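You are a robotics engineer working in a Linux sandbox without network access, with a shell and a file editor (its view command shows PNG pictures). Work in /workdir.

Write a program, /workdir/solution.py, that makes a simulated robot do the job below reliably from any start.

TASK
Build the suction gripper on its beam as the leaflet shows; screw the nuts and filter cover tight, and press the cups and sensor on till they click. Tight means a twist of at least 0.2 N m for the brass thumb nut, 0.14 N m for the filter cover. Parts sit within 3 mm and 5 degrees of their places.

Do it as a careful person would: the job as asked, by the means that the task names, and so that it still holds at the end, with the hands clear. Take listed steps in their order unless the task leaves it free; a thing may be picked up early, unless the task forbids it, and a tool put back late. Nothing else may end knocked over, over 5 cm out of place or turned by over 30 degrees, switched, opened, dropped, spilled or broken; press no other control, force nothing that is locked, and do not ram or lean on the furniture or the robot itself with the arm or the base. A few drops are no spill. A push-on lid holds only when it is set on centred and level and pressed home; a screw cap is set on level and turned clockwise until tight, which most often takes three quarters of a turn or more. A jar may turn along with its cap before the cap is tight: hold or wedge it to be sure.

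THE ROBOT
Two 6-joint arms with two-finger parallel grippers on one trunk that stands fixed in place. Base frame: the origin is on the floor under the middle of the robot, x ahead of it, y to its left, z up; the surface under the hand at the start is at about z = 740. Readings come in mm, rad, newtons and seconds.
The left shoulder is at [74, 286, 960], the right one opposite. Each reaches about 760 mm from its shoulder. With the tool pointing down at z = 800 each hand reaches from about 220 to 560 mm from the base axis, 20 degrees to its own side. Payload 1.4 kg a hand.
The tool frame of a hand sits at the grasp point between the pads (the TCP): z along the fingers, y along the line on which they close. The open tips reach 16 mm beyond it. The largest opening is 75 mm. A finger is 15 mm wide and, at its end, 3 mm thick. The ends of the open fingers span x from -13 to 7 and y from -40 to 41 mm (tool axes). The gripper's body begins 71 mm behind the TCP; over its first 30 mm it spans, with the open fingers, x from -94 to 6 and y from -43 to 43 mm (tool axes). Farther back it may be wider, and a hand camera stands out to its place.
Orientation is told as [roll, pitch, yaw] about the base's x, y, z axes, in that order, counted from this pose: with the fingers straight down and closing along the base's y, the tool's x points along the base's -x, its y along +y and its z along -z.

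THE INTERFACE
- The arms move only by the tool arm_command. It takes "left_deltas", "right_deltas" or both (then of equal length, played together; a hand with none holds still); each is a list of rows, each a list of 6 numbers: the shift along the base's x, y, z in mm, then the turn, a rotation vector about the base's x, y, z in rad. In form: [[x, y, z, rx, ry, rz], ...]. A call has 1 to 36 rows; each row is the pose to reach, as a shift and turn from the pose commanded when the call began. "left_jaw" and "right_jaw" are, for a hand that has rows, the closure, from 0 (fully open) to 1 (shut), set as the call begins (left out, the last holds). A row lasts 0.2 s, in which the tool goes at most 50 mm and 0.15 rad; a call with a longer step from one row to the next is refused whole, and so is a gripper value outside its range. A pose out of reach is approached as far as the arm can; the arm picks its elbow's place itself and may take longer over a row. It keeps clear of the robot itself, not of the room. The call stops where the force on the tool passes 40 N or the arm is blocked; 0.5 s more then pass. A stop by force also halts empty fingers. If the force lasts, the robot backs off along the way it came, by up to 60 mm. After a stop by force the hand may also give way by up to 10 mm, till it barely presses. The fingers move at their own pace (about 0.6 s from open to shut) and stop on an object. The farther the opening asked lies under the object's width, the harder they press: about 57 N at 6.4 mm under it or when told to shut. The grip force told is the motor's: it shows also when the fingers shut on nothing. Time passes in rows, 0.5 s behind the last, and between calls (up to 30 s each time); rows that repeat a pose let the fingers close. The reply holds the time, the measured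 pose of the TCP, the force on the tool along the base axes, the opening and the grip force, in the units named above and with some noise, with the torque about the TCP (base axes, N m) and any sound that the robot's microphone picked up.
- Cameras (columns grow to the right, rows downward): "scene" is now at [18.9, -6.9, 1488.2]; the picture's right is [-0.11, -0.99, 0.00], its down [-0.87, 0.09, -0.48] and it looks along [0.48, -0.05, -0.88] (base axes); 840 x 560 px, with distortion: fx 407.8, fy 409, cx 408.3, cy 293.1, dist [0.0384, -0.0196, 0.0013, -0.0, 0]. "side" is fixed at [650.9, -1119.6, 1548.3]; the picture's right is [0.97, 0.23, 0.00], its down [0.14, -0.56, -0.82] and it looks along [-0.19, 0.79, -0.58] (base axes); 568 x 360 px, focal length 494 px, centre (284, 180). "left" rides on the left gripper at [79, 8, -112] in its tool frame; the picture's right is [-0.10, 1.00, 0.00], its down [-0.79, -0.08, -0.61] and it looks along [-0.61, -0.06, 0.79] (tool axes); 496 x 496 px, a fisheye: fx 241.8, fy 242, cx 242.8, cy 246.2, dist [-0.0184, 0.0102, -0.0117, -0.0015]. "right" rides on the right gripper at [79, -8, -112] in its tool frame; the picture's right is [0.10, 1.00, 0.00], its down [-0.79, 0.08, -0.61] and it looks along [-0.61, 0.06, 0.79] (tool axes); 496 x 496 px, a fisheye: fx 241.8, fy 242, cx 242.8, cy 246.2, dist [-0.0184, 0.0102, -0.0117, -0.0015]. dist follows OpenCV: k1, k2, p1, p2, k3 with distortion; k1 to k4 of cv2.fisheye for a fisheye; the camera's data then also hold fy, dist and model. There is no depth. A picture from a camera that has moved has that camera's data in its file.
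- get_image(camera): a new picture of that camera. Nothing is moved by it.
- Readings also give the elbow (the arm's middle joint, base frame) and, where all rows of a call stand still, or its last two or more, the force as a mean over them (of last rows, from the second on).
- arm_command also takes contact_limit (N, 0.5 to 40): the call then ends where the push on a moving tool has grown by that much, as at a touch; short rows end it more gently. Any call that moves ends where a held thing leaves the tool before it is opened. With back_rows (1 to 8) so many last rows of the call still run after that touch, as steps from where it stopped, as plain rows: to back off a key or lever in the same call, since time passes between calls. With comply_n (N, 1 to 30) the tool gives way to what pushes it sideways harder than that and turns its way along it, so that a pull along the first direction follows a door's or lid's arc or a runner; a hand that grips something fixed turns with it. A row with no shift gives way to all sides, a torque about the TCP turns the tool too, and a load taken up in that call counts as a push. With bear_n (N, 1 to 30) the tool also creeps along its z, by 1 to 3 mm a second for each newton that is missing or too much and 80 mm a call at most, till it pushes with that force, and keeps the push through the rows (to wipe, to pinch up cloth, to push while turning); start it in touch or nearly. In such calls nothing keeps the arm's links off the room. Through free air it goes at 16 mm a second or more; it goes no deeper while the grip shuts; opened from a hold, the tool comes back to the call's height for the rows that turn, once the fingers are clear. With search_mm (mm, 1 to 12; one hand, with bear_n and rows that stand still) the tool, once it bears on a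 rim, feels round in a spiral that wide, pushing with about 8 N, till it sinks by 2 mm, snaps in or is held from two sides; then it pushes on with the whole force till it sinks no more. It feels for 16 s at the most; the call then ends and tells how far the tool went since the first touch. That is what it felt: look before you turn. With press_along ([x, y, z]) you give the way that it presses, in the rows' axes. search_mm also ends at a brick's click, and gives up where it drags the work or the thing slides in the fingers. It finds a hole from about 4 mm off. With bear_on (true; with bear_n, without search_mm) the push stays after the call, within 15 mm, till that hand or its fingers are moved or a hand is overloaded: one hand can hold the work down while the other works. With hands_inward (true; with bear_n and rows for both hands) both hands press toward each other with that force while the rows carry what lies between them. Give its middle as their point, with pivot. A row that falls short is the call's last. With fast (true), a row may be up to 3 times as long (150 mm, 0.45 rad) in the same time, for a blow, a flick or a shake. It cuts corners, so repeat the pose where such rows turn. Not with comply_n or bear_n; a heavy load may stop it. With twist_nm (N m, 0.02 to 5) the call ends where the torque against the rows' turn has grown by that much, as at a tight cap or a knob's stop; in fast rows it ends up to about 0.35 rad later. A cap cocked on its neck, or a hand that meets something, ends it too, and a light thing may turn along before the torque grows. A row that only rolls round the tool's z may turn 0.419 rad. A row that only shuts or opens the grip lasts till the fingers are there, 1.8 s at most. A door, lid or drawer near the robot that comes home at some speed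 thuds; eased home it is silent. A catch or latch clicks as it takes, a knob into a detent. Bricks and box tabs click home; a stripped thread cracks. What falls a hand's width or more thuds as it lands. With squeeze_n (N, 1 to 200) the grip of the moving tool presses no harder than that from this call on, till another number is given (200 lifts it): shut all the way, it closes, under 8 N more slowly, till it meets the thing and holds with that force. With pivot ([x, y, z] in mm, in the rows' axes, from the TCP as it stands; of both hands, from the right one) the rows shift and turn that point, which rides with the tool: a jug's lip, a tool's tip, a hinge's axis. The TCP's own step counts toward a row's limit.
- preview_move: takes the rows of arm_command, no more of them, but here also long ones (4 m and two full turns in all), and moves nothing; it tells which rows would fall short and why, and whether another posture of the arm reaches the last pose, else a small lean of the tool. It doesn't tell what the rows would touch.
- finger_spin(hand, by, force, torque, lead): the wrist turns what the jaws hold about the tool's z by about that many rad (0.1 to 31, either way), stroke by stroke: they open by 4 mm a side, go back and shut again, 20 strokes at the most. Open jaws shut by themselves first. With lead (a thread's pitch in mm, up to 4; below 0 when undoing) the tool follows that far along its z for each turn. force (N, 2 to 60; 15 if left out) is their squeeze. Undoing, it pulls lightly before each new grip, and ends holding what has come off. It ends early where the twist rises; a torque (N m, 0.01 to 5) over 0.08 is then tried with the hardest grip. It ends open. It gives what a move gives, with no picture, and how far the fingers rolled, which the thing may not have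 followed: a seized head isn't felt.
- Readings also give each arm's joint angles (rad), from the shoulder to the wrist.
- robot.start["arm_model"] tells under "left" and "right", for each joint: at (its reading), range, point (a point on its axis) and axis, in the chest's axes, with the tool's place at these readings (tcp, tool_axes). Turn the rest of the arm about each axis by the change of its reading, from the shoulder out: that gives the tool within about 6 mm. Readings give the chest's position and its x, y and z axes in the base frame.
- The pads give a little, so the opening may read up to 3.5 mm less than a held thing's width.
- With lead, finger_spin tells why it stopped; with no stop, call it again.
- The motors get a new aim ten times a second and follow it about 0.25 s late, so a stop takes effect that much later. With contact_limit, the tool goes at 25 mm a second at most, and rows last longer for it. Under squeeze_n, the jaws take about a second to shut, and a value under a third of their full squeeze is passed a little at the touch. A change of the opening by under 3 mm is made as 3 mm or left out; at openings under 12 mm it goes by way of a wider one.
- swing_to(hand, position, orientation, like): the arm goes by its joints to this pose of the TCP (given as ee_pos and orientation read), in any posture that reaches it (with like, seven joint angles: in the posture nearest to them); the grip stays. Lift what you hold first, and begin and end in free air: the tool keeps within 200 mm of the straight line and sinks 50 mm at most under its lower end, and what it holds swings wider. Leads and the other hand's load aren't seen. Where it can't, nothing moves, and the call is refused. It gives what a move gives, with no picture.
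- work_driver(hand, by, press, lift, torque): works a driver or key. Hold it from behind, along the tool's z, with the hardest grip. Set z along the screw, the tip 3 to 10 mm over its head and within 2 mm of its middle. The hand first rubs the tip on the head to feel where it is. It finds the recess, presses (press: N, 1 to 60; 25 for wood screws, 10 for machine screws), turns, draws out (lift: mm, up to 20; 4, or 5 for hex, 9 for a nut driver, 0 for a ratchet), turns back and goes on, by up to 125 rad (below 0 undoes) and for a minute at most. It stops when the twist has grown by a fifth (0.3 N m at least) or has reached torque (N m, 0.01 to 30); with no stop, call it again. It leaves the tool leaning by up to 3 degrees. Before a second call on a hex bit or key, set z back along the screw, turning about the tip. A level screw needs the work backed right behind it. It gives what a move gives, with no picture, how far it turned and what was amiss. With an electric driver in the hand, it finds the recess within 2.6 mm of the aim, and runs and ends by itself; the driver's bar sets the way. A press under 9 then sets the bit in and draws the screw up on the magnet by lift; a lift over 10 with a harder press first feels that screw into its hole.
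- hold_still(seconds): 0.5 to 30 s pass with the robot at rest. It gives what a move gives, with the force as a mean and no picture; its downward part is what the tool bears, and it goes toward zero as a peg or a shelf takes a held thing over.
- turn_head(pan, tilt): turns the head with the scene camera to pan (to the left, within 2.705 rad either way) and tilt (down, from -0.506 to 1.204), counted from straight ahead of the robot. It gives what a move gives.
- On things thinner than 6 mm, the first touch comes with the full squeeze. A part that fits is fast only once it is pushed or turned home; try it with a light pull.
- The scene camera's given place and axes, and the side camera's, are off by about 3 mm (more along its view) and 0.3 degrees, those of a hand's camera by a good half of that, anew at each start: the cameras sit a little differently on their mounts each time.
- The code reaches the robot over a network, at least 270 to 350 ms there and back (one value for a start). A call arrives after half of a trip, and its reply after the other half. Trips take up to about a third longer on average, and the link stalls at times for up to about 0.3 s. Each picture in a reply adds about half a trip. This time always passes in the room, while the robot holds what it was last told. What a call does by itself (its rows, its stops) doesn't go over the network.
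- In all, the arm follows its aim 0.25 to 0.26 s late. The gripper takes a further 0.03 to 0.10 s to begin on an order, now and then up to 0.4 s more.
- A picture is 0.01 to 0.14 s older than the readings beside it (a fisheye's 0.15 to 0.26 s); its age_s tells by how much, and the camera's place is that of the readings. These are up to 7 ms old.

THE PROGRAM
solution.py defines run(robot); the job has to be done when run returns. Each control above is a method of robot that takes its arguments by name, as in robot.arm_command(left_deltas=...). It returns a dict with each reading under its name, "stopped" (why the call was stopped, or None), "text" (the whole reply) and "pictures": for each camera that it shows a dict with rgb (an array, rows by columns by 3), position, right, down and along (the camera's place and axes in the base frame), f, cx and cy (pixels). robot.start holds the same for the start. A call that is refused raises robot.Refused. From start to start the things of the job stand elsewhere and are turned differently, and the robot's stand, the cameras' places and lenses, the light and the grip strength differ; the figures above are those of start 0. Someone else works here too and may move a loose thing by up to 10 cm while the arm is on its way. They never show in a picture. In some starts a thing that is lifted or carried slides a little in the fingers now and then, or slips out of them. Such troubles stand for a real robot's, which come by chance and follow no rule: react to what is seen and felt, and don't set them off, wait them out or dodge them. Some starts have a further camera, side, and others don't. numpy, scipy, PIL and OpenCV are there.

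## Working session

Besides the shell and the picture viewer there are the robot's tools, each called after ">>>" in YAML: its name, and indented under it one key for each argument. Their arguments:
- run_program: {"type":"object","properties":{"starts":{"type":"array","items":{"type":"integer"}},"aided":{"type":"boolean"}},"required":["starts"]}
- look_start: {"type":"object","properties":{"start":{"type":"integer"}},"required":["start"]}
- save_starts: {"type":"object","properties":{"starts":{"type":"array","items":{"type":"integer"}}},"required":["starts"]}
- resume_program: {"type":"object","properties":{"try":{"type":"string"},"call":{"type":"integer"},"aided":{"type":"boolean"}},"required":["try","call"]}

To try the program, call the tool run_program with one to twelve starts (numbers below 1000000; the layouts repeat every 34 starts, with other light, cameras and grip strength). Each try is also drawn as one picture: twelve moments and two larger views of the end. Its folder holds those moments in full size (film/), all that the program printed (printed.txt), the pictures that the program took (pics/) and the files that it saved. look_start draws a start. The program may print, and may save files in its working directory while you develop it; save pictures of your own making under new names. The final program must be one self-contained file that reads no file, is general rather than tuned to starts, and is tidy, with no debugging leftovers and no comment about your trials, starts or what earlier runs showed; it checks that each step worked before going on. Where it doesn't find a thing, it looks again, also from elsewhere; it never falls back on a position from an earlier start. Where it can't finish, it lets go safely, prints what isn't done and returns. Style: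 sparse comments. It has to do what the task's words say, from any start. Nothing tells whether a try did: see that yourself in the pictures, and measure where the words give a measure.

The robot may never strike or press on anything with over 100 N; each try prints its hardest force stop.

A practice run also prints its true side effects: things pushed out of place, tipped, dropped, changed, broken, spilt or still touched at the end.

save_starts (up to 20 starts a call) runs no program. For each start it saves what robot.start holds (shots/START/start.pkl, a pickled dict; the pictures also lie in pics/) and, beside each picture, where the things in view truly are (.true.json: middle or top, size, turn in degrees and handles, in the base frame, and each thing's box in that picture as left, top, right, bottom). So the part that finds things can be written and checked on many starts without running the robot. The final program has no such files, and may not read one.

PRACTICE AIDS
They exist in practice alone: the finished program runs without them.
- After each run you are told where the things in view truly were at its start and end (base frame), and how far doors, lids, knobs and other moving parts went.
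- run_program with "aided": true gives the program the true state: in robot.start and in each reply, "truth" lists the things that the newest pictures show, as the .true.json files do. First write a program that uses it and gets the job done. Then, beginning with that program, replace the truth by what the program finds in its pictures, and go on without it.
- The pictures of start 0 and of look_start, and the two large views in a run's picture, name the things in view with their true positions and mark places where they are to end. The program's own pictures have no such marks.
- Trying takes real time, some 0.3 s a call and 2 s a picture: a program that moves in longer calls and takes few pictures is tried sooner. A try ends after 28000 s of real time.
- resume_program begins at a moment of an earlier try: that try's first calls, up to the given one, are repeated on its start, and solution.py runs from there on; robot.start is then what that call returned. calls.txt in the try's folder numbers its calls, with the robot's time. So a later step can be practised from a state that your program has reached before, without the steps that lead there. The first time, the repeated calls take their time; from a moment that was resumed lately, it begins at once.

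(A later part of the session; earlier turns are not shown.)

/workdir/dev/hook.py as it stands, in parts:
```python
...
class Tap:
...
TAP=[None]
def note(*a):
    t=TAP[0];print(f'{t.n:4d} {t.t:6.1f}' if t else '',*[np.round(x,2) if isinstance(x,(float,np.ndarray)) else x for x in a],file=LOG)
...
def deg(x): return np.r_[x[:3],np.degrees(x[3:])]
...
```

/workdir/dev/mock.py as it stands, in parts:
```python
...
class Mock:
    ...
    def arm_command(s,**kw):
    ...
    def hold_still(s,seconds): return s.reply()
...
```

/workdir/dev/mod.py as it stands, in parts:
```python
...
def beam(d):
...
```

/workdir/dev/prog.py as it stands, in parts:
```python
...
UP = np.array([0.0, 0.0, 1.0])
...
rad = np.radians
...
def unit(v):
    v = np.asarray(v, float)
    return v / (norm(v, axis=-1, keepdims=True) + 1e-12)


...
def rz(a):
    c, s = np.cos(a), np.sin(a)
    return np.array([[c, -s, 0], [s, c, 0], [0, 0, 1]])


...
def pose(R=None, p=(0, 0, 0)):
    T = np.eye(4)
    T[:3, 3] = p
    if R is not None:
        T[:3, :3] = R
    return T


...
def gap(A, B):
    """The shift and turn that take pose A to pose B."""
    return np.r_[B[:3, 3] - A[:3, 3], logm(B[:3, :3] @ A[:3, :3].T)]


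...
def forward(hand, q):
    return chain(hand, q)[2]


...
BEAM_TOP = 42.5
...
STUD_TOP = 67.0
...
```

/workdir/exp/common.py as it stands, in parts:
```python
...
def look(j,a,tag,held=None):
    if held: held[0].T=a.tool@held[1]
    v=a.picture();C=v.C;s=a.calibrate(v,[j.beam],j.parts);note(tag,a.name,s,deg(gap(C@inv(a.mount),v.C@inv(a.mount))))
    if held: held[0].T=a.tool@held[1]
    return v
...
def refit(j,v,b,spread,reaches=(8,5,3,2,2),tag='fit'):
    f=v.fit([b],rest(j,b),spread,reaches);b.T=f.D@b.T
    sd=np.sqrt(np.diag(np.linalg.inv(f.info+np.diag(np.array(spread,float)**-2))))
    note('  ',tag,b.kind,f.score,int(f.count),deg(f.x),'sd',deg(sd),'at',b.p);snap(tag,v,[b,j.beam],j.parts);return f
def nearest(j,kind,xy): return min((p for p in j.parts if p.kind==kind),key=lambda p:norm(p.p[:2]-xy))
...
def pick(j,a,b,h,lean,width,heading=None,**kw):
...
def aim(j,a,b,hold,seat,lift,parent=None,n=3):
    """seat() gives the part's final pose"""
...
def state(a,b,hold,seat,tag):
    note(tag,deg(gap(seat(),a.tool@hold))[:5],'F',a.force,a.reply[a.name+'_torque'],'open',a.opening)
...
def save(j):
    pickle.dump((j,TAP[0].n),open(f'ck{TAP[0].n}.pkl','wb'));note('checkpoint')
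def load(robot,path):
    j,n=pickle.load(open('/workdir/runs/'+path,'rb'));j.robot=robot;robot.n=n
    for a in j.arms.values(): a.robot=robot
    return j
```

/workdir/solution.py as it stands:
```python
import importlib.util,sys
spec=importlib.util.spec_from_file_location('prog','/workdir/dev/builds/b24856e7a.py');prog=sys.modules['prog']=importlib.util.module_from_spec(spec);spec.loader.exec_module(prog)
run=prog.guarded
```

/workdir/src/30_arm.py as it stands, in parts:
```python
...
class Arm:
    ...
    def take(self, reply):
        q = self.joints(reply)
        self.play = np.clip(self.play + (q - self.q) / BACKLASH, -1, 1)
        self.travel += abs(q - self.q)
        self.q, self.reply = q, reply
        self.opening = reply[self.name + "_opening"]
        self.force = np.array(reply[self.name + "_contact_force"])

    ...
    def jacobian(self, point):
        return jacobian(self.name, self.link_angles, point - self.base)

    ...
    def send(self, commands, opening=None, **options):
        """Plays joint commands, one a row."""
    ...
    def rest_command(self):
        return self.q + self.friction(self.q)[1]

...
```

```bash
cd /workdir && cat src/30_arm.py
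```

```text
# ---------------------------------------------------------------- an arm

FLEX = np.array([0, 1.2, -2.0, 10.0, 0, 0]) * 1e-3          # rad per N m, between reading and link
BACKLASH = np.array([3.3, 1.7, 0.3, 1.4, 3.3, 2.5]) * 1e-3
STIFFNESS = np.array([80.0, 80.0, 80.0, 10.0, 10.0, 10.0])  # N m per rad
# What is learnt of an arm: joint offsets, their local drift, its base's shift against the beam, its camera's turn.
ERROR_SPREAD = np.r_[rad([1.7, 1.0, 1.0, 2.8, 1.6, 3.6]), np.array([1.5, 2, 2, 3, 2.5, 2.5]) * 1e-3, 6, 6, 1.5, [0.003] * 3]
PULSE_GAIN = np.array([0.6, 0.7, 0.6, 0.45, 0.45, 0.5])
PULSE_NOISE = np.array([1.5, 3.0, 4.0, 2.0, 1.5, 2.0]) * 1e-3

# Outline of the open right gripper as its camera sees it: segments in tool axes.
GRIPPER_OUTLINE = np.array([
    [11.4, 56.2, -57.3, 10.1, 42.6, -20.8], [9.7, 41.3, -15.8, 7.9, 38.7, 8.7], [-4.4, 36.5, 13.6, -43.9, 36.3, -43.2],
    [4.7, 37.4, 14.7, -1.1, 37.5, 15.3], [-21.2, 51.8, -69.5, 15.2, 52.4, -69.0], [9.7, -44.0, -20.6, 12.0, -55.9, -55.2],
    [7.6, -39.5, 8.6, 9.3, -42.7, -15.9], [-35.1, -36.9, -32.9, -1.3, -35.8, 9.4], [11.9, -56.1, -58.0, 12.9, -55.4, -73.3],
    [2.2, 18.7, -72.2, 1.2, -0.8, -71.8], [9.3, -6.3, -66.0, 9.3, -24.2, -66.0], [-4.6, -2.0, -67.4, -4.6, -1.7, -60.4],
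]).reshape(-1, 2, 3)

# A finger from its inner face outward: (z, x from, x to, thickness).
FINGER = np.array([(16, -3, 7, 2), (8, -8, 8, 3), (-20, -28, 10, 6.5), (-48, -47, 11.5, 15), (-58, -75, 12, 19),
                   (-72, -94, 13, 19)], float)


def corners(x, y, z):
    return np.array(list(itertools.product(x, y, z)), float)


def gripper_hulls(opening):
    """Convex pieces of the gripper, in tool axes."""
    hulls = [corners((13, -94), (-46, 46), (-65, -100)), corners((-10, -75), (-32, 32), (-100, -200))]
    for s in (-1, 1):
        rings = [corners((x0, x1), s * (opening / 2 + np.array([0, thick])), [z]) for z, x0, x1, thick in FINGER]
        hulls += [np.vstack(pair) for pair in zip(rings, rings[1:])]
    return hulls


def nominal_mount(side):
    along = unit([-0.6117, 0.0594 * side, 0.7888])
    right = np.array([0.0976 * side, 0.9952, 0])
    right = unit(right - along * (along @ right))
    return pose(np.c_[right, np.cross(along, right), along], [78.5, -7.8 * side, -112.3])


def blend(A, B, t):
    """Pose between A and B; a tool that closes level keeps doing so."""
    turn = wrap(yaw_of(B) - yaw_of(A))
    rest = logm((rz(turn) @ A[:3, :3]).T @ B[:3, :3])
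    return pose(rz(turn * t) @ A[:3, :3] @ expm(rest * t), A[:3, 3] * (1 - t) + B[:3, 3] * t)


class Arm:
    """Moves one arm by its true pose, working against the friction of each joint."""

    def __init__(self, robot, name):
        self.robot, self.name = robot, name
        self.errors, self.doubt = np.zeros(18), np.diag(ERROR_SPREAD**2)
        self.play, self.seat = np.zeros(6), nominal_mount(SIDE[name])
        self.lead_trim, self.pulse_trim = np.zeros((2, 6)), np.zeros((2, 6))
        self.travel = np.zeros(6)
        self.q = self.joints(robot.start)
        self.take(robot.start)
        self.aim = forward(name, self.q)

    def joints(self, reply):
        return np.delete(reply[self.name + "_joint angles"], 2)

    def take(self, reply):
        q = self.joints(reply)
        self.play = np.clip(self.play + (q - self.q) / BACKLASH, -1, 1)
        self.travel += abs(q - self.q)
        self.q, self.reply = q, reply
        self.opening = reply[self.name + "_opening"]
        self.force = np.array(reply[self.name + "_contact_force"])

    @property
    def offset(self):
        return self.errors[:6] + self.errors[6:12]

    @property
    def base(self):
        return self.errors[12:15]

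    @property
    def mount(self):
        return self.seat @ pose(expm(self.errors[15:]))

    @property
    def link_angles(self):
        return self.q + self.offset + FLEX * gravity(self.name, self.q) - BACKLASH * self.play

    @property
    def tool(self):
        return shifted(forward(self.name, self.link_angles), self.base)

    def jacobian(self, point):
        return jacobian(self.name, self.link_angles, point - self.base)

    def reading_for(self, T):
        q = inverse(self.name, shifted(T, -self.base))
        return q - self.offset - FLEX * gravity(self.name, q)

    def slack(self, T):
        """How far the nearest joint is from its limit at this pose."""
        q = inverse(self.name, shifted(T, -self.base))
        straight = q[2] - Q_MIN[2]
        q = q - self.offset
        return min((q - Q_MIN).min(), (Q_MAX - q).min(), straight)

    def friction(self, q):
        """Half width of each joint's dead band, and the command offset at its middle."""
        load = gravity(self.name, q)
        band = np.array([6.5, 10, 5, 22, 18, 14]) + np.array([0, 2.3, 2.7, 8, 8, 8]) * abs(load)
        return band * 1e-3, -np.array([0, 0.5, 0.8, 4, 4, 4]) * load * 1e-3

    def send(self, commands, opening=None, **options):
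        """Plays joint commands, one a row."""
        poses = []
        for q in commands:
            T, before = forward(self.name, np.clip(q, Q_MIN + 0.005, Q_MAX - 0.005)), poses[-1] if poses else self.aim
            step = gap(before, T)
            n = int(max(norm(step[:3]) / 49, norm(step[3:]) / 0.145) / (3 if options.get("fast") else 1)) + 1
            poses += [twist(step * (k + 1) / n, before[:3, 3]) @ before for k in range(n)]
        if opening is not None:
            options[self.name + "_jaw"] = float(np.clip(1 - opening / 75, 0, 1))
        for i in range(0, len(poses), 36):
            rows = [gap(self.aim, T).tolist() for T in poses[i:i + 36]]
            reply = self.robot.arm_command(**{self.name + "_deltas": rows}, **options)
            self.take(reply)
            if reply["stopped"] or any("out of reach" in key for key in reply):
                self.aim = forward(self.name, self.q)
                break
            self.aim = poses[i:i + 36][-1]
        return reply

    def rest_command(self):
        return self.q + self.friction(self.q)[1]

    def commands_for(self, poses):
        """Commands that lead each joint by its friction, the readings they should give and the ways they end in."""
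        commands, way, last = [], np.zeros(6), self.q - BACKLASH * self.play
        for T in poses:
            q = self.reading_for(T)
            way = np.clip(way + (q - last) / 0.002, -1, 1)
            band, sag = self.friction(q)
            lead = band + np.where(way > 0, *self.lead_trim)
            commands.append(q + sag + way * (lead + BACKLASH))
            last = q
        return commands, last + way * BACKLASH, way

    def route(self, targets, speed):
        """Poses a row apart through the targets, easing in and out."""
        poses = [self.tool] + list(targets)
        steps = [gap(a, b) for a, b in zip(poses, poses[1:])]
        knots = np.cumsum([0] + [max(norm(s[:3]), 330 * norm(s[3:]), 1e-3) for s in steps])
        n = int(knots[-1] / (0.2 * speed) * 1.3) + 2
        t = np.arange(1, n + 1) / n
        places = np.interp((t - 0.3 * np.sin(2 * np.pi * t) / (2 * np.pi)) * knots[-1], knots, np.arange(len(knots)))
        spans = np.minimum(places.astype(int), len(steps) - 1)
        return [blend(poses[k], poses[k + 1], u - k) for k, u in zip(spans, places)]

    def glide(self, *targets, speed=200, opening=None, free=True):
        before = self.q
        commands, goal, way = self.commands_for(self.route(targets, speed))
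        reply = self.send(commands + commands[-1:] * 2 + [goal + self.friction(goal)[1]], opening)
        if reply["stopped"]:
            raise Trouble(f"the {self.name} arm was stopped: {reply['stopped']}")
        if free:
            learn = 0.4 * np.clip((goal - self.q) * way, -0.008, 0.008) * (abs(goal - before) > 0.015)
            self.lead_trim = np.clip(self.lead_trim + learn * np.array([way > 0, way < 0]), -0.012, 0.02)

    def nudge(self, step):
        """Moves joints by a few mrad with one short pulse of the command."""
        way, before = np.sign(step), self.q
        step = step + BACKLASH * (way - self.play) * abs(way)
        band, sag = self.friction(before)
        kick = way * (1.55 * band + np.where(way > 0, *self.pulse_trim)) + step / PULSE_GAIN
        rest = before + sag
        self.send([rest, rest + kick, rest], fast=True)
        learn = 0.6 * np.clip((step - self.q + before) * way, -0.006, 0.006) / PULSE_GAIN
        self.pulse_trim = np.clip(self.pulse_trim + learn * np.array([way > 0, way < 0]), -0.02, 0.03)

    def settle(self, target, tolerance=(1.0, 1.0, 1.0, 0.02), point=(0, 0, 0), tries=6):
        """Brings a point of the tool within the tolerance (x, y, z, turn) of where the target pose has it."""
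        weight = 1 / np.r_[tolerance[:3], [tolerance[3]] * 3]
        here = pose(None, point)
        for attempt in range(tries + 1):
            error = gap(self.tool @ here, target @ here) * weight
            if abs(error).max() < 1 or attempt == tries:
                return abs(error).max()
            J = self.jacobian(apply(self.tool, point)) * weight[:, None]
            plans = []
            for use in map(np.array, itertools.product((0, 1), repeat=6)):
                step = np.linalg.solve((J * use).T @ (J * use) + np.eye(6) * 0.03**-2, (J * use).T @ error)
                noise = (PULSE_NOISE + 0.15 * abs(step)) * use
                plans.append((norm(error - J @ step)**2 + 0.4 * norm(J * noise)**2, step * use))
            cost, step = min(plans, key=lambda plan: plan[0])
            if cost > norm(error)**2 - 0.3:
                return abs(error).max()
            if abs(step).max() > 0.025:
                self.glide(target, speed=60)
            else:
                self.nudge(step)

    def effort(self, point, force, torque=(0, 0, 0)):
        """Command offset that makes the soft joints push at a point, N and N m."""
        return self.jacobian(point).T @ np.r_[1e-3 * np.asarray(force), torque] / STIFFNESS

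    def grip(self, opening, rows=3, **options):
        self.send([self.rest_command()] * rows, opening, **options)

    def picture(self):
        keep = np.ones(18)
        keep[6:12] = np.exp(-self.travel.sum() / 1.5 - 0.15 * np.minimum(self.travel / 0.005, 1))
        self.errors, self.travel = self.errors * keep, np.zeros(6)
        self.doubt = self.doubt * np.outer(keep, keep) + np.diag(ERROR_SPREAD**2 * (1 - keep**2))
        view = View(self.robot.get_image(camera=self.name)["pictures"][self.name], self.tool @ self.mount)
        for hull in gripper_hulls(self.opening):
            view.hide(apply(self.tool, hull))
        return view

    def sensitivity(self, view):
        """How the arm's errors move things in its picture, and the spread of that twist about the camera."""
        G = np.zeros((6, 18))
        G[:, :6] = G[:, 6:12] = -self.jacobian(view.eye)
        G[:3, 12:15], G[3:, 15:] = -np.eye(3), -view.C[:3, :3]
        return G, G @ self.doubt @ G.T + np.diag([0.3] * 3 + [0.0007] * 3)**2

    def correct(self, view, G, S, fit):
        self.errors = self.errors + self.doubt @ G.T @ np.linalg.solve(S, fit.x)
        view.C = self.tool @ self.mount

    def calibrate(self, view, marks, others):
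        """Kalman update of the arm's errors from the marks in its picture. Returns the fit's score."""
        G, S = self.sensitivity(view)
        if np.sqrt(np.diag(S)[3:].max()) > 0.012:
            best, random = Fit(np.zeros(6), view.eye), np.random.default_rng(0)
            for k in range(50):
                start = random.multivariate_normal(np.zeros(6), S) * (k > 0)
                fit = view.fit(marks, others, S, (16, 12, 8, 6, 4, 3, 2, 2), view.eye, start)
                best = fit if fit.score * fit.count > best.score * best.count else best
                if best.score > (0.75 if k < 8 else 0.62):
                    break
            if best.score < 0.5 or best.count < 150:
                return 0.0
            self.correct(view, G, S, best)
            G, S = self.sensitivity(view)
        fit = view.fit(marks, others, S, (6, 4, 3, 2, 2), view.eye)
        if fit.score < 0.45 or fit.count < 80:
            return 0.0
        self.correct(view, G, S, fit)
        W, PG = np.linalg.inv(S), self.doubt @ G.T
        self.doubt = self.doubt - PG @ (W - W @ np.linalg.solve(fit.info + W, W)) @ PG.T
        self.doubt = (self.doubt + self.doubt.T) / 2
        return fit.score

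    def seat_camera(self, view):
        """Finds how the camera sits on its mount from the outline of the open fingers."""
        side, t = SIDE[self.name], np.linspace(0, 1, 10)[:, None]
        ends = GRIPPER_OUTLINE * [1, side, 1]
        P = (ends[:, :1] * (1 - t) + ends[:, 1:] * t).reshape(-1, 3)
        G = np.repeat(unit(ends[:, 1] - ends[:, 0]), 10, 0) * side
        sigma, x = np.array([2.0] * 3 + [0.003] * 3), np.zeros(6)

        def seat(x):
            return nominal_mount(side) @ pose(expm(x[3:]), x[:3])

        for reach in (10, 7, 4, 3, 2, 2):
            uv, n = view.lens.across(inv(seat(x)), P, G)
            offset, quality = match(view.image, uv, n, np.full((len(P), 3), 1 / 240), reach)
            J = np.stack([((view.lens.project(apply(inv(seat(x + e)), P)) - uv) * n).sum(1) / e.sum()
                          for e in np.diag(sigma * 1e-3)], 1)
            dx = np.zeros(6)
            for _ in range(4):
                w = quality / (1 + ((offset - J @ dx) / max(0.3 * reach, 0.5))**2)**2
                dx = np.linalg.solve((J.T * w) @ J + np.diag(sigma**-2), (J.T * w) @ offset - x / sigma**2)
            x = x + dx
        return np.mean((quality > 0) & (abs(offset - J @ dx) < 0.7)), seat(x)


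def find_beam(view):
    """Searches a picture from a fixed camera for the beam. Returns the score and the body."""
    P, G, gauges, weight = view.outline(*(lambda b: (b, [b]))(Body(BEAM, pose(None, (540, 0, TABLE)))))
    keep = np.random.default_rng(0).random(len(P)) < weight * 500 / max(weight.sum(), 1)
    P, G, gauges = P[keep] - (540, 0, TABLE), G[keep], gauges[keep]
    if len(P) < 50:
        return 0.0, None
    image, ys, guesses = cv2.GaussianBlur(view.image, (0, 0), 1.0), np.arange(-120, 121, 6), []
    for yaw, x in itertools.product(rad([-4, -2, 0, 2, 4]), range(380, 720, 3)):
        n = view.lens.across(inv(view.C) @ pose(rz(yaw), (x, 0, TABLE)), P, G)[1]
        uv = view.project(P @ rz(yaw).T + np.c_[0 * ys + x, ys, 0 * ys + TABLE][:, None])
        merit = np.clip(((sample(image, uv + 2 * n) - sample(image, uv - 2 * n)) * gauges).sum(2), -0.3, 0.7).mean(1)
        guesses.append((merit.max(), x, ys[merit.argmax()], yaw))
    found = []
    for _, x, y, yaw in sorted(guesses)[-4:]:
        beam = Body(BEAM, pose(rz(yaw), (x, y, TABLE)))
        fit = view.fit([beam], [], [10, 10, 3, 0.004, 0.004, 0.02], (4, 3, 2, 2, 2))
        T = fit.D @ beam.T
        found.append((fit.score, Body(BEAM, pose(rz(yaw_of(T)), (T[0, 3], T[1, 3], TABLE)))))
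    return max(found, key=lambda f: f[0])
```

```bash
cd /workdir && cat build.py dev/hook.py exp/common.py exp/e2.py dev/sv.py
```

```text
"""build.py            -> dev/prog.py only
   build.py FILE       -> solution.py that loads src + hook + FILE (development only)
   build.py final      -> self-contained solution.py"""
import glob,sys,hashlib
src=''.join(open(f).read() for f in sorted(glob.glob('/workdir/src/*.py')))
mode=sys.argv[1] if len(sys.argv)>1 else None
full=src+open('/workdir/dev/hook.py').read()+(open(mode).read() if mode not in(None,'final') else '')
open('/workdir/dev/prog.py','w').write(full)
if mode=='final': open('/workdir/solution.py','w').write(src)
elif mode:
    f='/workdir/dev/builds/b%s.py'%hashlib.md5(full.encode()).hexdigest()[:8];open(f,'w').write(full)
    open('/workdir/solution.py','w').write(f'''import importlib.util,sys
spec=importlib.util.spec_from_file_location('prog',{f!r});prog=sys.modules['prog']=importlib.util.module_from_spec(spec);spec.loader.exec_module(prog)
run=prog.guarded
''')

# ======== development hook
import pickle,sys,time
np.set_printoptions(precision=2,suppress=True,linewidth=200)
LOG=open('log.txt','a',buffering=1) if os.path.basename(os.getcwd())[:3].isdigit() else sys.stdout
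class Tap:
    def __init__(s,robot,n=0):
        s.r=robot;s.start=robot.start;s.Refused=robot.Refused;s.n=n;s.t=0;s.truth=robot.start.get('truth');s.f=open('calls.pkl','wb')
        pickle.dump(('start',{},dict(robot.start)),s.f)
    def __getattr__(s,name):
        if name.startswith('__'): raise AttributeError(name)
        def call(**kw):
            r=getattr(s.r,name)(**kw);s.n+=1;s.t=r.get('t',s.t);s.truth=r.get('truth',s.truth)
            pickle.dump((name,kw,dict(r)),s.f);s.f.flush()
            extra=[f'{k}={v}' for k,v in r.items() if v is not None and not k.startswith(('left_','right_','chest','head')) and 'joints allow' not in k and k not in('t','text','pictures','truth')]
            if extra and name!='get_image': note('   !',*extra)
            return r
        return call
    def __reduce__(s): return (int,())
TAP=[None]
def note(*a):
    t=TAP[0];print(f'{t.n:4d} {t.t:6.1f}' if t else '',*[np.round(x,2) if isinstance(x,(float,np.ndarray)) else x for x in a],file=LOG)
def overlay(view,bodies,others=(),k=2):
    im=cv2.resize((255*np.clip(view.image[:,:,::-1]/255.,0,1)**.9).astype(np.uint8),None,fx=k,fy=k,interpolation=cv2.INTER_CUBIC)
    for b in bodies:
        P,G,g,w=view.outline(b,list(bodies)+list(others))
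        if not len(P): continue
        uv,n=view.lens.across(inv(view.C),P,G);d,q=match(view.image,uv,n,g,2.5)
        for u,a,c in zip(uv,d,q): cv2.circle(im,tuple(np.round(k*(u+.5)-.5).astype(int)),1 if k>2 else 0,(0,255,0) if c>0 and abs(a)<.7 else (0,255,255) if c>0 else (0,0,255),-1)
    return im[::-1,::-1].copy() if view.lens.fisheye else im
def snap(tag,view,bodies=(),others=()):
    os.makedirs('v',exist_ok=True);im=view.image;view.image=np.clip(im,0,400).astype(np.float16)
    pickle.dump((view,[b.T for b in bodies],[b.shape for b in bodies],[Body(b.shape,b.T) for b in others]),open(f'v/{TAP[0].n:04d}_{tag.replace(" ","_")}.pkl','wb'));view.image=im
def deg(x): return np.r_[x[:3],np.degrees(x[3:])]
def guarded(robot):
    import traceback
    try: run(robot)
    except Exception as e:
        traceback.print_exc(file=LOG);print('EXC',repr(e)[:200])
NAMES={'blue cross arm':'cross arm','white filter element':'filter','brass thumb nut':'nut','red suction cup':'cup'}
GRIP=np.array([1.,0,8])
class J: pass
def setup(robot,hands=('right','left')):
    j=J();j.robot=robot;j.arms={h:Arm(robot,h) for h in SIDE}
    sc,j.beam=find_beam(View(robot.start['pictures']['scene']))
    for a in j.arms.values(): s,a.seat=a.seat_camera(View(robot.start['pictures'][a.name]))
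    j.parts=[]
    for t in robot.start['truth']:
        b=Body(SHAPES[NAMES[t['name']]],pose(rz(rad(t['yaw'])),[*t['centre'][:2],t['foot_top_z'][0]]));b.kind=NAMES[t['name']];j.parts.append(b)
    j.arms['left'].glide(tool_pose((270,330,980),0,0.1));bx,by=j.beam.p[:2]
    for h in hands:
        a=j.arms[h];g=-SIDE[h]
        for p,hd,ln in(((bx-120,g*200,960),0,10),((bx-40,by+g*170,880),-g*.9,25),((bx-30,by+g*170,880),g*.6,25),((bx,by+g*60,880),-g*.5,38)):
            a.glide(tool_pose(p,hd,rad(ln)));look(j,a,'cal')
        park(a)
    return j
def park(a): a.glide(raised(a.tool,max(0,900-a.tool[2,3])),tool_pose((270,-SIDE[a.name]*330,980),0,0.1))
def look(j,a,tag,held=None):
    if held: held[0].T=a.tool@held[1]
    v=a.picture();C=v.C;s=a.calibrate(v,[j.beam],j.parts);note(tag,a.name,s,deg(gap(C@inv(a.mount),v.C@inv(a.mount))))
    if held: held[0].T=a.tool@held[1]
    return v
def rest(j,b): return [j.beam]+[p for p in j.parts if p is not b]
def refit(j,v,b,spread,reaches=(8,5,3,2,2),tag='fit'):
    f=v.fit([b],rest(j,b),spread,reaches);b.T=f.D@b.T
    sd=np.sqrt(np.diag(np.linalg.inv(f.info+np.diag(np.array(spread,float)**-2))))
    note('  ',tag,b.kind,f.score,int(f.count),deg(f.x),'sd',deg(sd),'at',b.p);snap(tag,v,[b,j.beam],j.parts);return f
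def nearest(j,kind,xy): return min((p for p in j.parts if p.kind==kind),key=lambda p:norm(p.p[:2]-xy))
def az(a,p): return np.arctan2(*(p-shoulder(a.name))[1::-1])
def travel(a,T,z=885,**kw):
    a.glide(*[raised(X,max(0,z-X[2,3])) for X in(a.tool,T)],T,**kw)
def pick(j,a,b,h,lean,width,heading=None,**kw):
    def G():
        hd=heading if heading is not None else az(a,b.p) if b.kind!='cross arm' else az(a,b.p)+wrap(yaw_of(b.T)+np.pi/2-az(a,b.p),np.pi)
        return tool_pose(b.p+UP*h,hd,lean)@pose(None,-GRIP)
    travel(a,raised(G(),45),opening=width+16);v=look(j,a,'over')
    refit(j,v,b,[8,8,1.5,.005,.005,.1 if b.kind in('cross arm','sensor') else 1e-4],(12,8,5,3,2,2),'over')
    a.glide(raised(G(),12),speed=80);v=look(j,a,'near');refit(j,v,b,[2,2,1.5,.005,.005,.03 if b.kind in('cross arm','sensor') else 1e-4],tag='near')
    a.glide(G(),speed=50);a.settle(G());note('at grasp',deg(gap(G(),a.tool)))
    a.grip(0,rows=6,**kw);note('closed',a.opening,a.reply[a.name+'_grip_force'],deg(gap(G(),a.tool)))
    hold=inv(a.tool)@b.T;hold[1,3]=0
    a.glide(raised(a.tool,40),speed=80);v=look(j,a,'lifted',(b,hold));refit(j,v,b,[2,2,2,.03,.03,.02 if b.kind in('cross arm','sensor') else 1e-4],tag='held')
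    note('opening',a.opening)
    return inv(a.tool)@b.T
def aim(j,a,b,hold,seat,lift,parent=None,n=3):
    """seat() gives the part's final pose"""
    rnd=b.kind not in('cross arm','sensor')
    def goal(dz):
        S=seat()
        if rnd: T=pose(rz(az(a,S[:3,3])-yaw_of(inv(hold))),S[:3,3])@inv(hold)
        else: T=min((S@pose(rz(k))@inv(hold) for k in(0,np.pi)),key=lambda T:abs(yaw_of(T)))
        return raised(T,dz)
    travel(a,goal(lift+12))
    for k in range(n):
        v=look(j,a,'aim',(b,hold))
        if parent: refit(j,v,parent,[.7,.7,.3,.003,.003,.02],(4,3,2,2),'parent')
        refit(j,v,b,[1,1,1,.02,.02,1e-4 if rnd else .01],(4,3,2,2),'held');hold=inv(a.tool)@b.T
        note('off',b.p-seat()[:3,3])
        if k==0: a.glide(goal(lift+3),speed=40)
        a.settle(goal(lift+3),(.4,.4,1.5,.015),hold[:3,3])
    return hold,goal
def state(a,b,hold,seat,tag):
    note(tag,deg(gap(seat(),a.tool@hold))[:5],'F',a.force,a.reply[a.name+'_torque'],'open',a.opening)
def push(a,T,point,force,rows=4,**kw):
    cmds,goal,way=a.commands_for(a.route([T],30));e=a.effort(point,[0,0,-force])
    return a.send([c+e*(k+1)/len(cmds) for k,c in enumerate(cmds)]+[cmds[-1]+e]*rows,**kw)
def save(j):
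    pickle.dump((j,TAP[0].n),open(f'ck{TAP[0].n}.pkl','wb'));note('checkpoint')
def load(robot,path):
    j,n=pickle.load(open('/workdir/runs/'+path,'rb'));j.robot=robot;robot.n=n
    for a in j.arms.values(): a.robot=robot
    return j
exec(open('/workdir/exp/common.py').read())
def run(robot):
    robot=TAP[0]=Tap(robot);j=setup(robot);save(j)
    for h,xy,y in(('right',(405,-115),-138),('left',(340,307),138)):
        a=j.arms[h];b=nearest(j,'cross arm',xy)
        hold=pick(j,a,b,19,rad(15),22)
        seat=lambda:j.beam.T@pose(rz(np.pi/2),(0,y,BEAM_TOP-8))
        hold,goal=aim(j,a,b,hold,seat,STUD_TOP-BEAM_TOP);state(a,b,hold,seat,'hover')
        for z in(18,9,0):
            a.glide(goal(z),speed=25,free=False);state(a,b,hold,seat,f'down {z}')
        push(a,goal(0),b.p,4);state(a,b,hold,seat,'pushed')
        a.grip(40);b.T=seat();a.glide(raised(a.tool,50),speed=80,free=False)
        v=look(j,a,'after');refit(j,v,b,[2,2,3,.03,.03,.05],tag='placed');note('seat err',deg(gap(seat(),b.T)))
        park(a);save(j)
"""sv.py RUN "glob,glob" [k] [cols] [crop around first body, px] : overlays of saved views -> tmp/a.png"""
import sys,glob;sys.path.insert(0,'/workdir/dev')
from prog import *
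from show import sheet
k=float(sys.argv[3]) if len(sys.argv)>3 else 2;cols=int(sys.argv[4]) if len(sys.argv)>4 else 3;crop=int(sys.argv[5]) if len(sys.argv)>5 else 0
ims=[]
for f in sorted(sum((glob.glob(f'/workdir/runs/{sys.argv[1]}/v/{g}.pkl') for g in sys.argv[2].split(',')),[])):
    v,Ts,shapes,others=pickle.load(open(f,'rb'));v.image=v.image.astype(np.float32);B=[Body(s,T) for s,T in zip(shapes,Ts)]
    im=overlay(v,B if len(sys.argv)<7 else [],[o for o in others if all(norm(o.p-b.p)>1e-6 for b in B)],k)
    if crop:
        u=v.project(apply(B[0].T,B[0].shape.centre));u=(v.lens.size-1-u if v.lens.fisheye else u)
        im=cv2.getRectSubPix(im,(int(2*crop*k),int(2*crop*k)),tuple(float(x) for x in k*u))
    cv2.putText(im,f.split('/')[-1][:-4],(5,18),0,.6,(0,255,255),2);ims.append(im)
cv2.imwrite('/workdir/tmp/a.png',sheet(ims,cols))
```

View /workdir/start0/pics/000_scene.png

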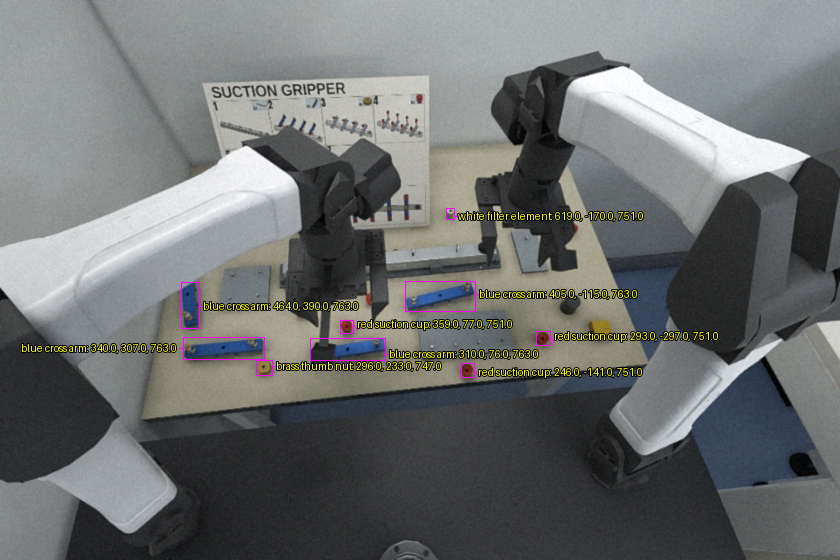

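```bash
cd /workdir && cat runs/012_start0/log.txt | cut -c1-220 | tail -60; ls runs/012_start0 tmp; cat start0/pics/000_scene.true.json 2>/dev/null | head -c 2500; ls shots/0 shots/0/pics
```

```text
  40   85.8 aim right 0.78 [ 0.15 -0.42  0.06 -0.13 -0.03 -0.01]
  40   85.8    held cross arm 0.56 191 [ 0.   -0.01 -0.02 -0.01  0.01  0.02] sd [0.35 0.27 0.57 0.52 0.35 0.17] at [ 493.88 -157.96  803.37]
  40   85.8 off [ 0.33 -0.44 28.87]
  41   87.8 hover [ 0.09 -0.37 27.99 -0.02  0.02] F [ 1.7  0.5 -0.6] [-0.01, 0.02, -0.04] open 21.2
  42   90.0 down 18 [-2.55 -1.26 23.25 -0.52 -0.15] F [-1.2 -1.   4.6] [-0.02, -0.01, 0.01] open 21.2
  43   92.5 down 9 [-1.84 -1.02 22.46 -0.36 -0.09] F [-1.9 -0.9  6.9] [-0.02, -0.09, 0.0] open 21.2
  44   95.3 down 0 [-1.6  -0.94 21.79 -0.19 -0.04] F [-1.1 -1.  11.1] [0.03, 0.06, -0.01] open 21.2
  45   98.2 pushed [-1.56 -1.18 20.87  0.05  0.1 ] F [-1.6 -1.6 17.7] [0.03, 0.09, 0.06] open 21.2
  46   99.4    ! stopped=stopped in row 2 (right hand): the force on the tool passed its limit at 40 N (the readings are from after the stop); the commanded pose is now the measured one stops so far=1, the hardest at 40 
  47  102.0    ! stops so far=1, the hardest at 40 N
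  48  102.0 after right 0.8 [ 0.17 -0.01  0.53  0.06 -0.04 -0.14]
  48  102.0    placed cross arm 0.69 228 [ 0.7  -0.19 -1.24 -0.05 -0.21  1.41] sd [0.56 0.31 0.79 0.69 0.48 0.16] at [ 494.25 -157.71  773.26]
  48  102.0 seat err [ 0.7  -0.19 -1.24 -0.05 -0.21  1.41]
  49  106.5    ! stops so far=1, the hardest at 40 N
  49  106.5 checkpoint
  50  112.1    ! stops so far=1, the hardest at 40 N
  51  112.1 over left 0.0 [ 0.  0.  0. -0. -0. -0.]
  51  112.1    over cross arm 0.65 229 [-1.08  5.27  0.26  0.09  0.04 -0.51] sd [0.17 0.46 0.63 0.25 0.27 0.16] at [338.92 312.27 740.26]
  52  114.9    ! stops so far=1, the hardest at 40 N
  53  114.9 near left 0.0 [ 0.  0.  0. -0. -0. -0.]
  53  114.9    near cross arm 0.55 243 [ 0.3  -0.12 -0.78  0.09  0.05 -0.  ] sd [0.16 0.39 0.58 0.24 0.27 0.14] at [339.22 312.15 739.48]
  54  117.5    ! stops so far=1, the hardest at 40 N
  54  117.5 at grasp [-0.2  -0.65 -0.29  0.17  0.06 -0.43]
  55  119.6    ! stops so far=1, the hardest at 40 N
  55  119.6 closed 21.2 57.1 [-0.2  -0.65 -0.29  0.17  0.06 -0.43]
  56  122.0    ! stops so far=1, the hardest at 40 N
  57  122.0 lifted left 0.0 [ 0.  0.  0. -0. -0. -0.]
  57  122.0    held cross arm 0.61 184 [-0.26  0.41  0.9   1.38  0.82  0.14] sd [0.3  0.37 0.47 0.29 0.54 0.2 ] at [336.82 312.5  776.79]
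  57  122.0 opening 21.2
  58  128.6    ! stops so far=1, the hardest at 40 N
  59  128.6 aim left 0.79 [-1.43 -0.41 -0.66  0.07  0.06 -0.21]
  59  128.6    held cross arm 0.64 219 [-0.01 -0.18 -0.12 -0.09  0.09 -0.12] sd [0.32 0.2  0.46 0.39 0.28 0.18] at [490.2  118.01 805.17]
  59  128.6 off [-2.82 -0.47 30.67]
  60  131.0    ! stops so far=1, the hardest at 40 N
  61  132.5    ! stops so far=1, the hardest at 40 N
  62  132.5 aim left 0.6 [ 1.54 -0.09  0.91 -0.22 -0.22  0.28]
  62  132.5    held cross arm 0.59 186 [-0.01  0.13  0.06  0.13 -0.02  0.07] sd [0.33 0.28 0.5  0.47 0.3  0.2 ] at [494.43 118.66 801.85]
  62  132.5 off [ 1.41  0.18 27.35]
  63  134.5    ! stops so far=1, the hardest at 40 N
  64  136.0    ! stops so far=1, the hardest at 40 N
  65  136.0 aim left 0.68 [-0.52  0.26 -0.29  0.01  0.07  0.1 ]
  65  136.0    held cross arm 0.63 219 [-0.01 -0.13  0.01 -0.1   0.01 -0.08] sd [0.32 0.2  0.49 0.38 0.3  0.19] at [492.62 118.85 801.5 ]
  65  136.0 off [-0.4   0.37 27.  ]
  66  138.0    ! stops so far=1, the hardest at 40 N
  66  138.0 hover [-0.27  0.12 26.44 -0.04  0.4 ] F [-2.9  2.3 -0.5] [0.02, -0.01, 0.0] open 21.2
  67  140.2    ! stops so far=1, the hardest at 40 N
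  67  140.2 down 18 [ 0.47 -0.26 24.76 -0.27 -0.24] F [-2.1  0.7  4. ] [-0.01, -0.09, 0.01] open 21.2
  68  142.9    ! stops so far=1, the hardest at 40 N
  68  142.9 down 9 [ 0.53 -0.28 24.05 -0.35 -0.2 ] F [-0.8  0.5  7.7] [0.04, 0.03, -0.02] open 21.2
  69  145.9    ! stops so far=1, the hardest at 40 N
  69  145.9 down 0 [ 0.68 -1.8  12.82 -0.36  0.46] F [-1.4 -0.3  0.8] [0.0, 0.05, 0.02] open 21.2
  70  148.4    ! stops so far=1, the hardest at 40 N
  70  148.4 pushed [ 0.51  0.14  0.51 -0.24 -0.31] F [1.2 0.4 9.9] [0.06, -0.06, -0.04] open 21.2
  71  149.8    ! stops so far=1, the hardest at 40 N
  72  152.5    ! stops so far=1, the hardest at 40 N
  73  152.5 after left 0.79 [-0.33 -1.17  0.58 -0.14 -0.07 -0.17]
  73  152.5    placed cross arm 0.68 220 [ 0.62  1.24 -1.34 -0.19  0.6   0.1 ] sd [0.55 0.37 0.79 0.89 0.56 0.17] at [493.64 119.72 773.16]
  73  152.5 seat err [ 0.62  1.24 -1.34 -0.19  0.6   0.1 ]
  74  157.3    ! stops so far=1, the hardest at 40 N
  74  157.3 checkpoint
runs/012_start0:
calls.pkl
calls.txt
ck19.pkl
ck49.pkl
ck74.pkl
film
film.png
log.txt
pics
printed.txt
solution.py
v

tmp:
a.png
b.png
ba0.pkl
beams.pkl
c1.py
cal1.pkl
cal12.pkl
cal3.pkl
cal4.pkl
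cam.py
f1.py
f2.py
far.py
fr.py
kin.py
km.py
km2.py
km3.py
lf.py
mock
o.py
o1
o2
seg.pkl
surv.py
surv0.png
surv18.png
surv2.py
surv27.png
surv9.png
t1.py
t2.py
t3.py
tr.py
v1.py
views0.pkl
z.py
shots/0:
pics
start.pkl

shots/0/pics:
000_left.json
000_left.png
000_left.true.json
000_right.json
000_right.png
000_right.true.json
000_scene.json
000_scene.png
000_scene.true.json
000_side.json
000_side.png
000_side.true.json
```

```bash
cd /workdir && sed -i "s/and k not in('t','text','pictures','truth')\]/and k not in('t','text','pictures','truth','stops so far')]/" dev/hook.py && python3 - <<'E'
import json,pickle
d=pickle.load(open('/workdir/shots/0/start.pkl','rb'))
import glob
seen={}
for f in glob.glob('/workdir/shots/0/pics/*.true.json'):
    j=json.load(open(f))
    L=j if isinstance(j,list) else j.get('things',j)
    for t in L: seen[(t['name'],tuple(t['centre']))]=t
for k,t in sorted(seen.items()): print({a:b for a,b in t.items() if a!='box'})
E
cat > exp/e3.py <<'E'
exec(open('/workdir/exp/common.py').read())
def reading_dir(a,point,d):
    dq=np.linalg.solve(a.jacobian(point),np.r_[d,0,0,0])
    return unit((jacobian(a.name,a.q)@dq)[:3])
def text(r): note('TEXT',' | '.join(l for l in r['text'].split('\n') if not l.startswith(('chest','head','truth')) )[:1500])
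def run(robot):
    robot=TAP[0]=Tap(robot);j=load(robot,'012_start0/ck74.pkl')
    a=j.arms['left'];b=nearest(j,'cross arm',(310,76))
    hold=pick(j,a,b,19,rad(20),22)
    seat=lambda:j.beam.T@pose(rz(np.pi/2),(0,46,BEAM_TOP-8))
    hold,goal=aim(j,a,b,hold,seat,STUD_TOP-BEAM_TOP);state(a,b,hold,seat,'hover')
    j.held=(b,hold);save(j)
    text(robot.preview_move(left_deltas=[[0,0,0,0,0,0]]))
    text(robot.preview_move(left_deltas=[[500,0,0,0,0,0]]))
    note('aim',a.aim[:3,3],'read',forward(a.name,a.q)[:3,3])
    r=a.send([a.rest_command()]*3,bear_n=10,search_mm=4,press_along=reading_dir(a,b.p,-UP).tolist());text(r);state(a,b,hold,seat,'searched')
    note('aim',a.aim[:3,3],'read',forward(a.name,a.q)[:3,3])
    text(robot.preview_move(left_deltas=[[500,0,0,0,0,0]]))
    r=robot.hold_still(seconds=1);a.take(r);state(a,b,hold,seat,'still')
    r=robot.arm_command(left_deltas=[[0,0,0,0,0,0]]*3,left_jaw=.5);a.take(r);text(r);state(a,b,hold,seat,'opened')
    r=robot.arm_command(left_deltas=[[0,0,10*k,0,0,0] for k in range(1,7)]);a.take(r);state(a,b,hold,seat,'up')
    b.T=seat();v=look(j,a,'after');refit(j,v,b,[2,2,3,.03,.03,.05],tag='placed');note('seat err',deg(gap(seat(),b.T)))
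E
python3 build.py exp/e3.py
```

```text
{'name': 'blue cross arm', 'centre': [310.0, 76.0, 763.0], 'size': [22.0, 140.0, 47.0], 'yaw': -177.0, 'tilt': 0, 'foot_top_z': [740.0, 787.0]}
{'name': 'blue cross arm', 'centre': [340.0, 307.0, 763.0], 'size': [22.0, 140.0, 47.0], 'yaw': 0.0, 'tilt': 0, 'foot_top_z': [740.0, 787.0]}
{'name': 'blue cross arm', 'centre': [405.0, -115.0, 763.0], 'size': [22.0, 140.0, 47.0], 'yaw': 9.0, 'tilt': 0, 'foot_top_z': [740.0, 787.0]}
{'name': 'blue cross arm', 'centre': [464.0, 390.0, 763.0], 'size': [22.0, 140.0, 47.0], 'yaw': -78.0, 'tilt': 0, 'foot_top_z': [740.0, 787.0]}
{'name': 'brass thumb nut', 'centre': [296.0, 233.0, 747.0], 'size': [26.0, 24.0, 14.0], 'yaw': 169.0, 'tilt': 0, 'foot_top_z': [740.0, 754.0]}
{'name': 'brass thumb nut', 'centre': [556.0, 32.0, 747.0], 'size': [26.0, 24.0, 14.0], 'yaw': 22.0, 'tilt': 0, 'foot_top_z': [740.0, 754.0]}
{'name': 'brass thumb nut', 'centre': [623.0, 378.0, 747.0], 'size': [26.0, 24.0, 14.0], 'yaw': 13.0, 'tilt': 0, 'foot_top_z': [740.0, 754.0]}
{'name': 'brass thumb nut', 'centre': [644.0, 333.0, 747.0], 'size': [26.0, 24.0, 14.0], 'yaw': 169.0, 'tilt': 0, 'foot_top_z': [740.0, 754.0]}
{'name': 'red suction cup', 'centre': [246.0, -141.0, 751.0], 'size': [22.0, 21.0, 23.0], 'yaw': -121.0, 'tilt': 0, 'foot_top_z': [740.0, 763.0]}
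{'name': 'red suction cup', 'centre': [293.0, -297.0, 751.0], 'size': [22.0, 21.0, 23.0], 'yaw': 53.0, 'tilt': 0, 'foot_top_z': [740.0, 763.0]}
{'name': 'red suction cup', 'centre': [359.0, 77.0, 751.0], 'size': [22.0, 21.0, 23.0], 'yaw': 28.0, 'tilt': 0, 'foot_top_z': [740.0, 763.0]}
{'name': 'red suction cup', 'centre': [402.0, 167.0, 751.0], 'size': [22.0, 21.0, 23.0], 'yaw': 134.0, 'tilt': 0, 'foot_top_z': [740.0, 763.0]}
{'name': 'red suction cup', 'centre': [541.0, -432.0, 751.0], 'size': [22.0, 21.0, 23.0], 'yaw': -36.0, 'tilt': 0, 'foot_top_z': [740.0, 763.0]}
{'name': 'red suction cup', 'centre': [572.0, -247.0, 751.0], 'size': [22.0, 21.0, 23.0], 'yaw': 80.0, 'tilt': 0, 'foot_top_z': [740.0, 763.0]}
{'name': 'red suction cup', 'centre': [660.0, -262.0, 751.0], 'size': [22.0, 21.0, 23.0], 'yaw': 101.0, 'tilt': 0, 'foot_top_z': [740.0, 763.0]}
{'name': 'white filter element', 'centre': [619.0, -170.0, 751.0], 'size': [16.0, 15.0, 22.0], 'yaw': -147.0, 'tilt': 0, 'foot_top_z': [740.0, 762.0]}
```

>>> resume_program:
  try: "runs/012_start0"
  call: 74
  aided: true

```text
start 0: the program ran to its end; ended at 223 s after 33 calls; force stops 1, the hardest at 40 N; side effects: none; picture: runs/013_start0/film.png
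truly, at the start (base frame, mm): blue cross arm middle [405.0, -115.0, 763.0], turned 9.0 degrees; blue cross arm middle [310.0, 76.0, 763.0], turned -177.0 degrees; blue cross arm middle [464.0, 390.0, 763.0], turned -78.0 degrees; blue cross arm middle [340.0, 307.0, 763.0], turned 0.0 degrees; white filter element middle [619.0, -170.0, 751.0], turned -147.0 degrees; brass thumb nut middle [623.0, 378.0, 747.0], turned 13.0 degrees; red suction cup middle [541.0, -432.0, 751.0], turned -36.0 degrees; red suction cup middle [660.0, -262.0, 751.0], turned 101.0 degrees; brass thumb nut middle [556.0, 32.0, 747.0], turned 22.0 degrees; red suction cup middle [293.0, -297.0, 751.0], turned 53.0 degrees; red suction cup middle [359.0, 77.0, 751.0], turned 28.0 degrees; brass thumb nut middle [296.0, 233.0, 747.0], turned 169.0 degrees; red suction cup middle [572.0, -247.0, 751.0], turned 80.0 degrees; red suction cup middle [246.0, -141.0, 751.0], turned -121.0 degrees; brass thumb nut middle [644.0, 333.0, 747.0], turned 169.0 degrees; red suction cup middle [402.0, 167.0, 751.0], turned 134.0 degrees
truly, at the end (base frame, mm): blue cross arm middle [493.0, -161.0, 798.0], turned -89.0 degrees; blue cross arm middle [493.0, 23.0, 798.0], turned -90.0 degrees; blue cross arm middle [464.0, 390.0, 763.0], turned -78.0 degrees; blue cross arm middle [493.0, 116.0, 798.0], turned -90.0 degrees; white filter element middle [619.0, -170.0, 751.0], turned -147.0 degrees; brass thumb nut middle [623.0, 378.0, 747.0], turned 13.0 degrees; red suction cup middle [541.0, -432.0, 751.0], turned -36.0 degrees; red suction cup middle [660.0, -262.0, 751.0], turned 101.0 degrees; brass thumb nut middle [556.0, 32.0, 747.0], turned 22.0 degrees; red suction cup middle [293.0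, -297.0, 751.0], turned 53.0 degrees; red suction cup middle [359.0, 77.0, 751.0], turned 28.0 degrees; brass thumb nut middle [296.0, 233.0, 747.0], turned 169.0 degrees; red suction cup middle [572.0, -247.0, 751.0], turned 80.0 degrees; red suction cup middle [246.0, -141.0, 751.0], turned -121.0 degrees; brass thumb nut middle [644.0, 333.0, 747.0], turned 169.0 degrees; red suction cup middle [402.0, 167.0, 751.0], turned 134.0 degrees
```

```bash
cd /workdir && cat runs/013_start0/log.txt | cut -c1-1600 | tail -32
```

```text
  85  177.1 lifted left 0.75 [ 0.45 -0.13  0.25  0.03 -0.12 -0.04]
  85  177.1    held cross arm 0.61 190 [-0.43 -0.05 -1.15 -0.08  0.48  0.04] sd [0.31 0.39 0.38 0.26 0.61 0.17] at [306.65  76.86 777.28]
  85  177.1 opening 21.2
  87  183.5 aim left 0.73 [ 2.15  3.03 -0.81  0.25 -0.14  0.58]
  87  183.5    held cross arm 0.56 191 [ 0.03 -0.22 -0.24 -0.19  0.14 -0.07] sd [0.38 0.27 0.43 0.49 0.28 0.17] at [490.45  32.71 802.3 ]
  87  183.5 off [-2.75  6.23 27.8 ]
  95  194.8 aim left 0.73 [-0.71 -0.9  -0.15 -0.09 -0.02 -0.2 ]
  95  194.8    held cross arm 0.56 192 [ 0.03  0.04 -0.12 -0.05  0.06  0.06] sd [0.39 0.26 0.43 0.49 0.28 0.17] at [492.33  25.35 799.43]
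  95  194.8 off [-0.87 -1.13 24.93]
  97  196.9 aim left 0.72 [ 0.15 -0.04  0.28  0.09 -0.1  -0.22]
  97  196.9    held cross arm 0.55 191 [ 0.03 -0.04 -0.05 -0.04  0.05 -0.01] sd [0.38 0.27 0.44 0.49 0.29 0.17] at [493.69  26.24 800.32]
  97  196.9 off [ 0.49 -0.24 25.82]
  99  200.3 hover [-0.3   0.36 28.51 -0.26 -0.74] F [ 1.  -0.8  0.4] [0.02, 0.03, 0.02] open 21.2
  99  200.3 checkpoint
 100  200.3    ! every row is in reach=
 100  200.3 TEXT every row is in reach
 101  200.3    ! left hand would fall short=row 1 (row 1: the arm can't take that pose from this posture; short by 450.0 mm and 0.0 rad; no clear posture reaches the last pose from here)
 101  200.3 TEXT left hand would fall short: row 1 (row 1: the arm can't take that pose from this posture; short by 450.0 mm and 0.0 rad; no clear posture reaches the last pose from here)
 101  200.3 aim [491.04  26.05 830.79] read [490.64  27.57 830.59]
 102  216.7    ! stopped=stopped in row 3 (left hand): it sank and bears again, or is held from two sides; the commanded pose is now the measured one the left tool went since the first touch=[0.5, 0.1, -12.0] stopped in row 3 (left hand)=it sank and bears again, or is held from two sides; the commanded pose is now the measured one
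 102  216.7 TEXT t: 216.7 | left_ee_pos: [492.4, 26.9, 800.1] | left_orientation: [0.006, -0.318, -0.003] | left_contact_force: [0.1, 0.3, 2.9] | left_mean force: [-1.92, 1.09, 6.7] | left_torque: [-0.1, 0.02, 0.02] | left_opening: 21.2 | left_grip_force: 57.2 | left_joint angles: [0.576, 0.981, 0.0, 1.084, 0.81, 1.745, 0.55] | left_elbow: [261.0, 169.8, 1107.1] | right_ee_pos: [269.8, -332.2, 980.7] | right_orientation: [-0.028, -0.115, 0.096] | right_contact_force: [0.4, -0.7, 0.8] | right_mean force: [-0.43, 0.14, -0.13] | right_torque: [0.02, -0.02, -0.03] | right_opening: 40.3 | right_grip_force: 0.0 | right_joint angles: [-0.106, -0.175, 0.0, 1.969, 1.229, 1.576, -0.202] | right_elbow: [34.1, -296.9, 1219.9] | left joints allow a turn about the tool's z of: [2.618, -1.396] | the left tool went since the first touch: [0.5, 0.1, -12.0] | stops so far: 1, the hardest at 40 N | stopped in row 3 (left hand): it sank and bears again, or is held from two sides; the commanded pose is now the measured one
 102  216.7 searched [ 1.97  0.43 -0.18  0.92  1.55] F [0.1 0.3 2.9] [-0.1, 0.02, 0.02] open 21.2
 102  216.7 aim [491.95  26.82 800.33] read [491.95  26.82 800.33]
 103  216.7    ! left hand would fall short=row 1 (row 1: the arm can't take that pose from this posture; short by 445.0 mm and 0.0 rad; no clear posture reaches the last pose from here)
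 103  216.7 TEXT left hand would fall short: row 1 (row 1: the arm can't take that pose from this posture; short by 445.0 mm and 0.0 rad; no clear posture reaches the last pose from here)
 104  218.9 still [ 2.18  0.76 -0.15  1.02  1.69] F [ 0.5 -0.3  0.9] [-0.05, 0.02, -0.04] open 21.2
 105  220.5 TEXT t: 220.5 | left_ee_pos: [492.2, 28.0, 800.6] | left_orientation: [0.012, -0.319, -0.005] | left_contact_force: [-1.2, 0.6, 1.0] | left_mean force: [-0.81, 0.71, 1.15] | left_torque: [0.0, 0.0, -0.02] | left_opening: 37.2 | left_grip_force: 0.1 | left_joint angles: [0.576, 0.981, 0.0, 1.084, 0.813, 1.751, 0.548] | left_elbow: [261.0, 169.8, 1107.1] | right_ee_pos: [269.8, -332.2, 980.7] | right_orientation: [-0.028, -0.115, 0.096] | right_contact_force: [0.0, 0.6, -0.5] | right_mean force: [-0.26, 0.01, -0.35] | right_torque: [-0.01, 0.0, -0.02] | right_opening: 40.3 | right_grip_force: 0.1 | right_joint angles: [-0.106, -0.175, 0.0, 1.969, 1.229, 1.576, -0.202] | right_elbow: [34.1, -296.9, 1219.9] | left joints allow a turn about the tool's z of: [2.618, -1.396] | stops so far: 1, the hardest at 40 N
 105  220.5 opened [ 2.55  1.44 -0.09  1.19  1.99] F [-1.2  0.6  1. ] [0.0, 0.0, -0.02] open 37.2
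 106  222.6 up [-0.52  3.54 30.42  1.19 -3.6 ] F [-0.6 -0.2 -2.3] [0.0, -0.09, -0.01] open 37.2
 107  222.6 after left 0.74 [-0.66  0.7  -0.35  0.2   0.09 -0.07]
 107  222.6    placed cross arm 0.6 239 [ 1.36 -0.28 -0.38 -0.03 -0.26  0.03] sd [0.53 0.31 0.66 0.74 0.4  0.17] at [494.56  26.2  774.12]
 107  222.6 seat err [ 1.36 -0.28 -0.38 -0.03 -0.26  0.03]
```

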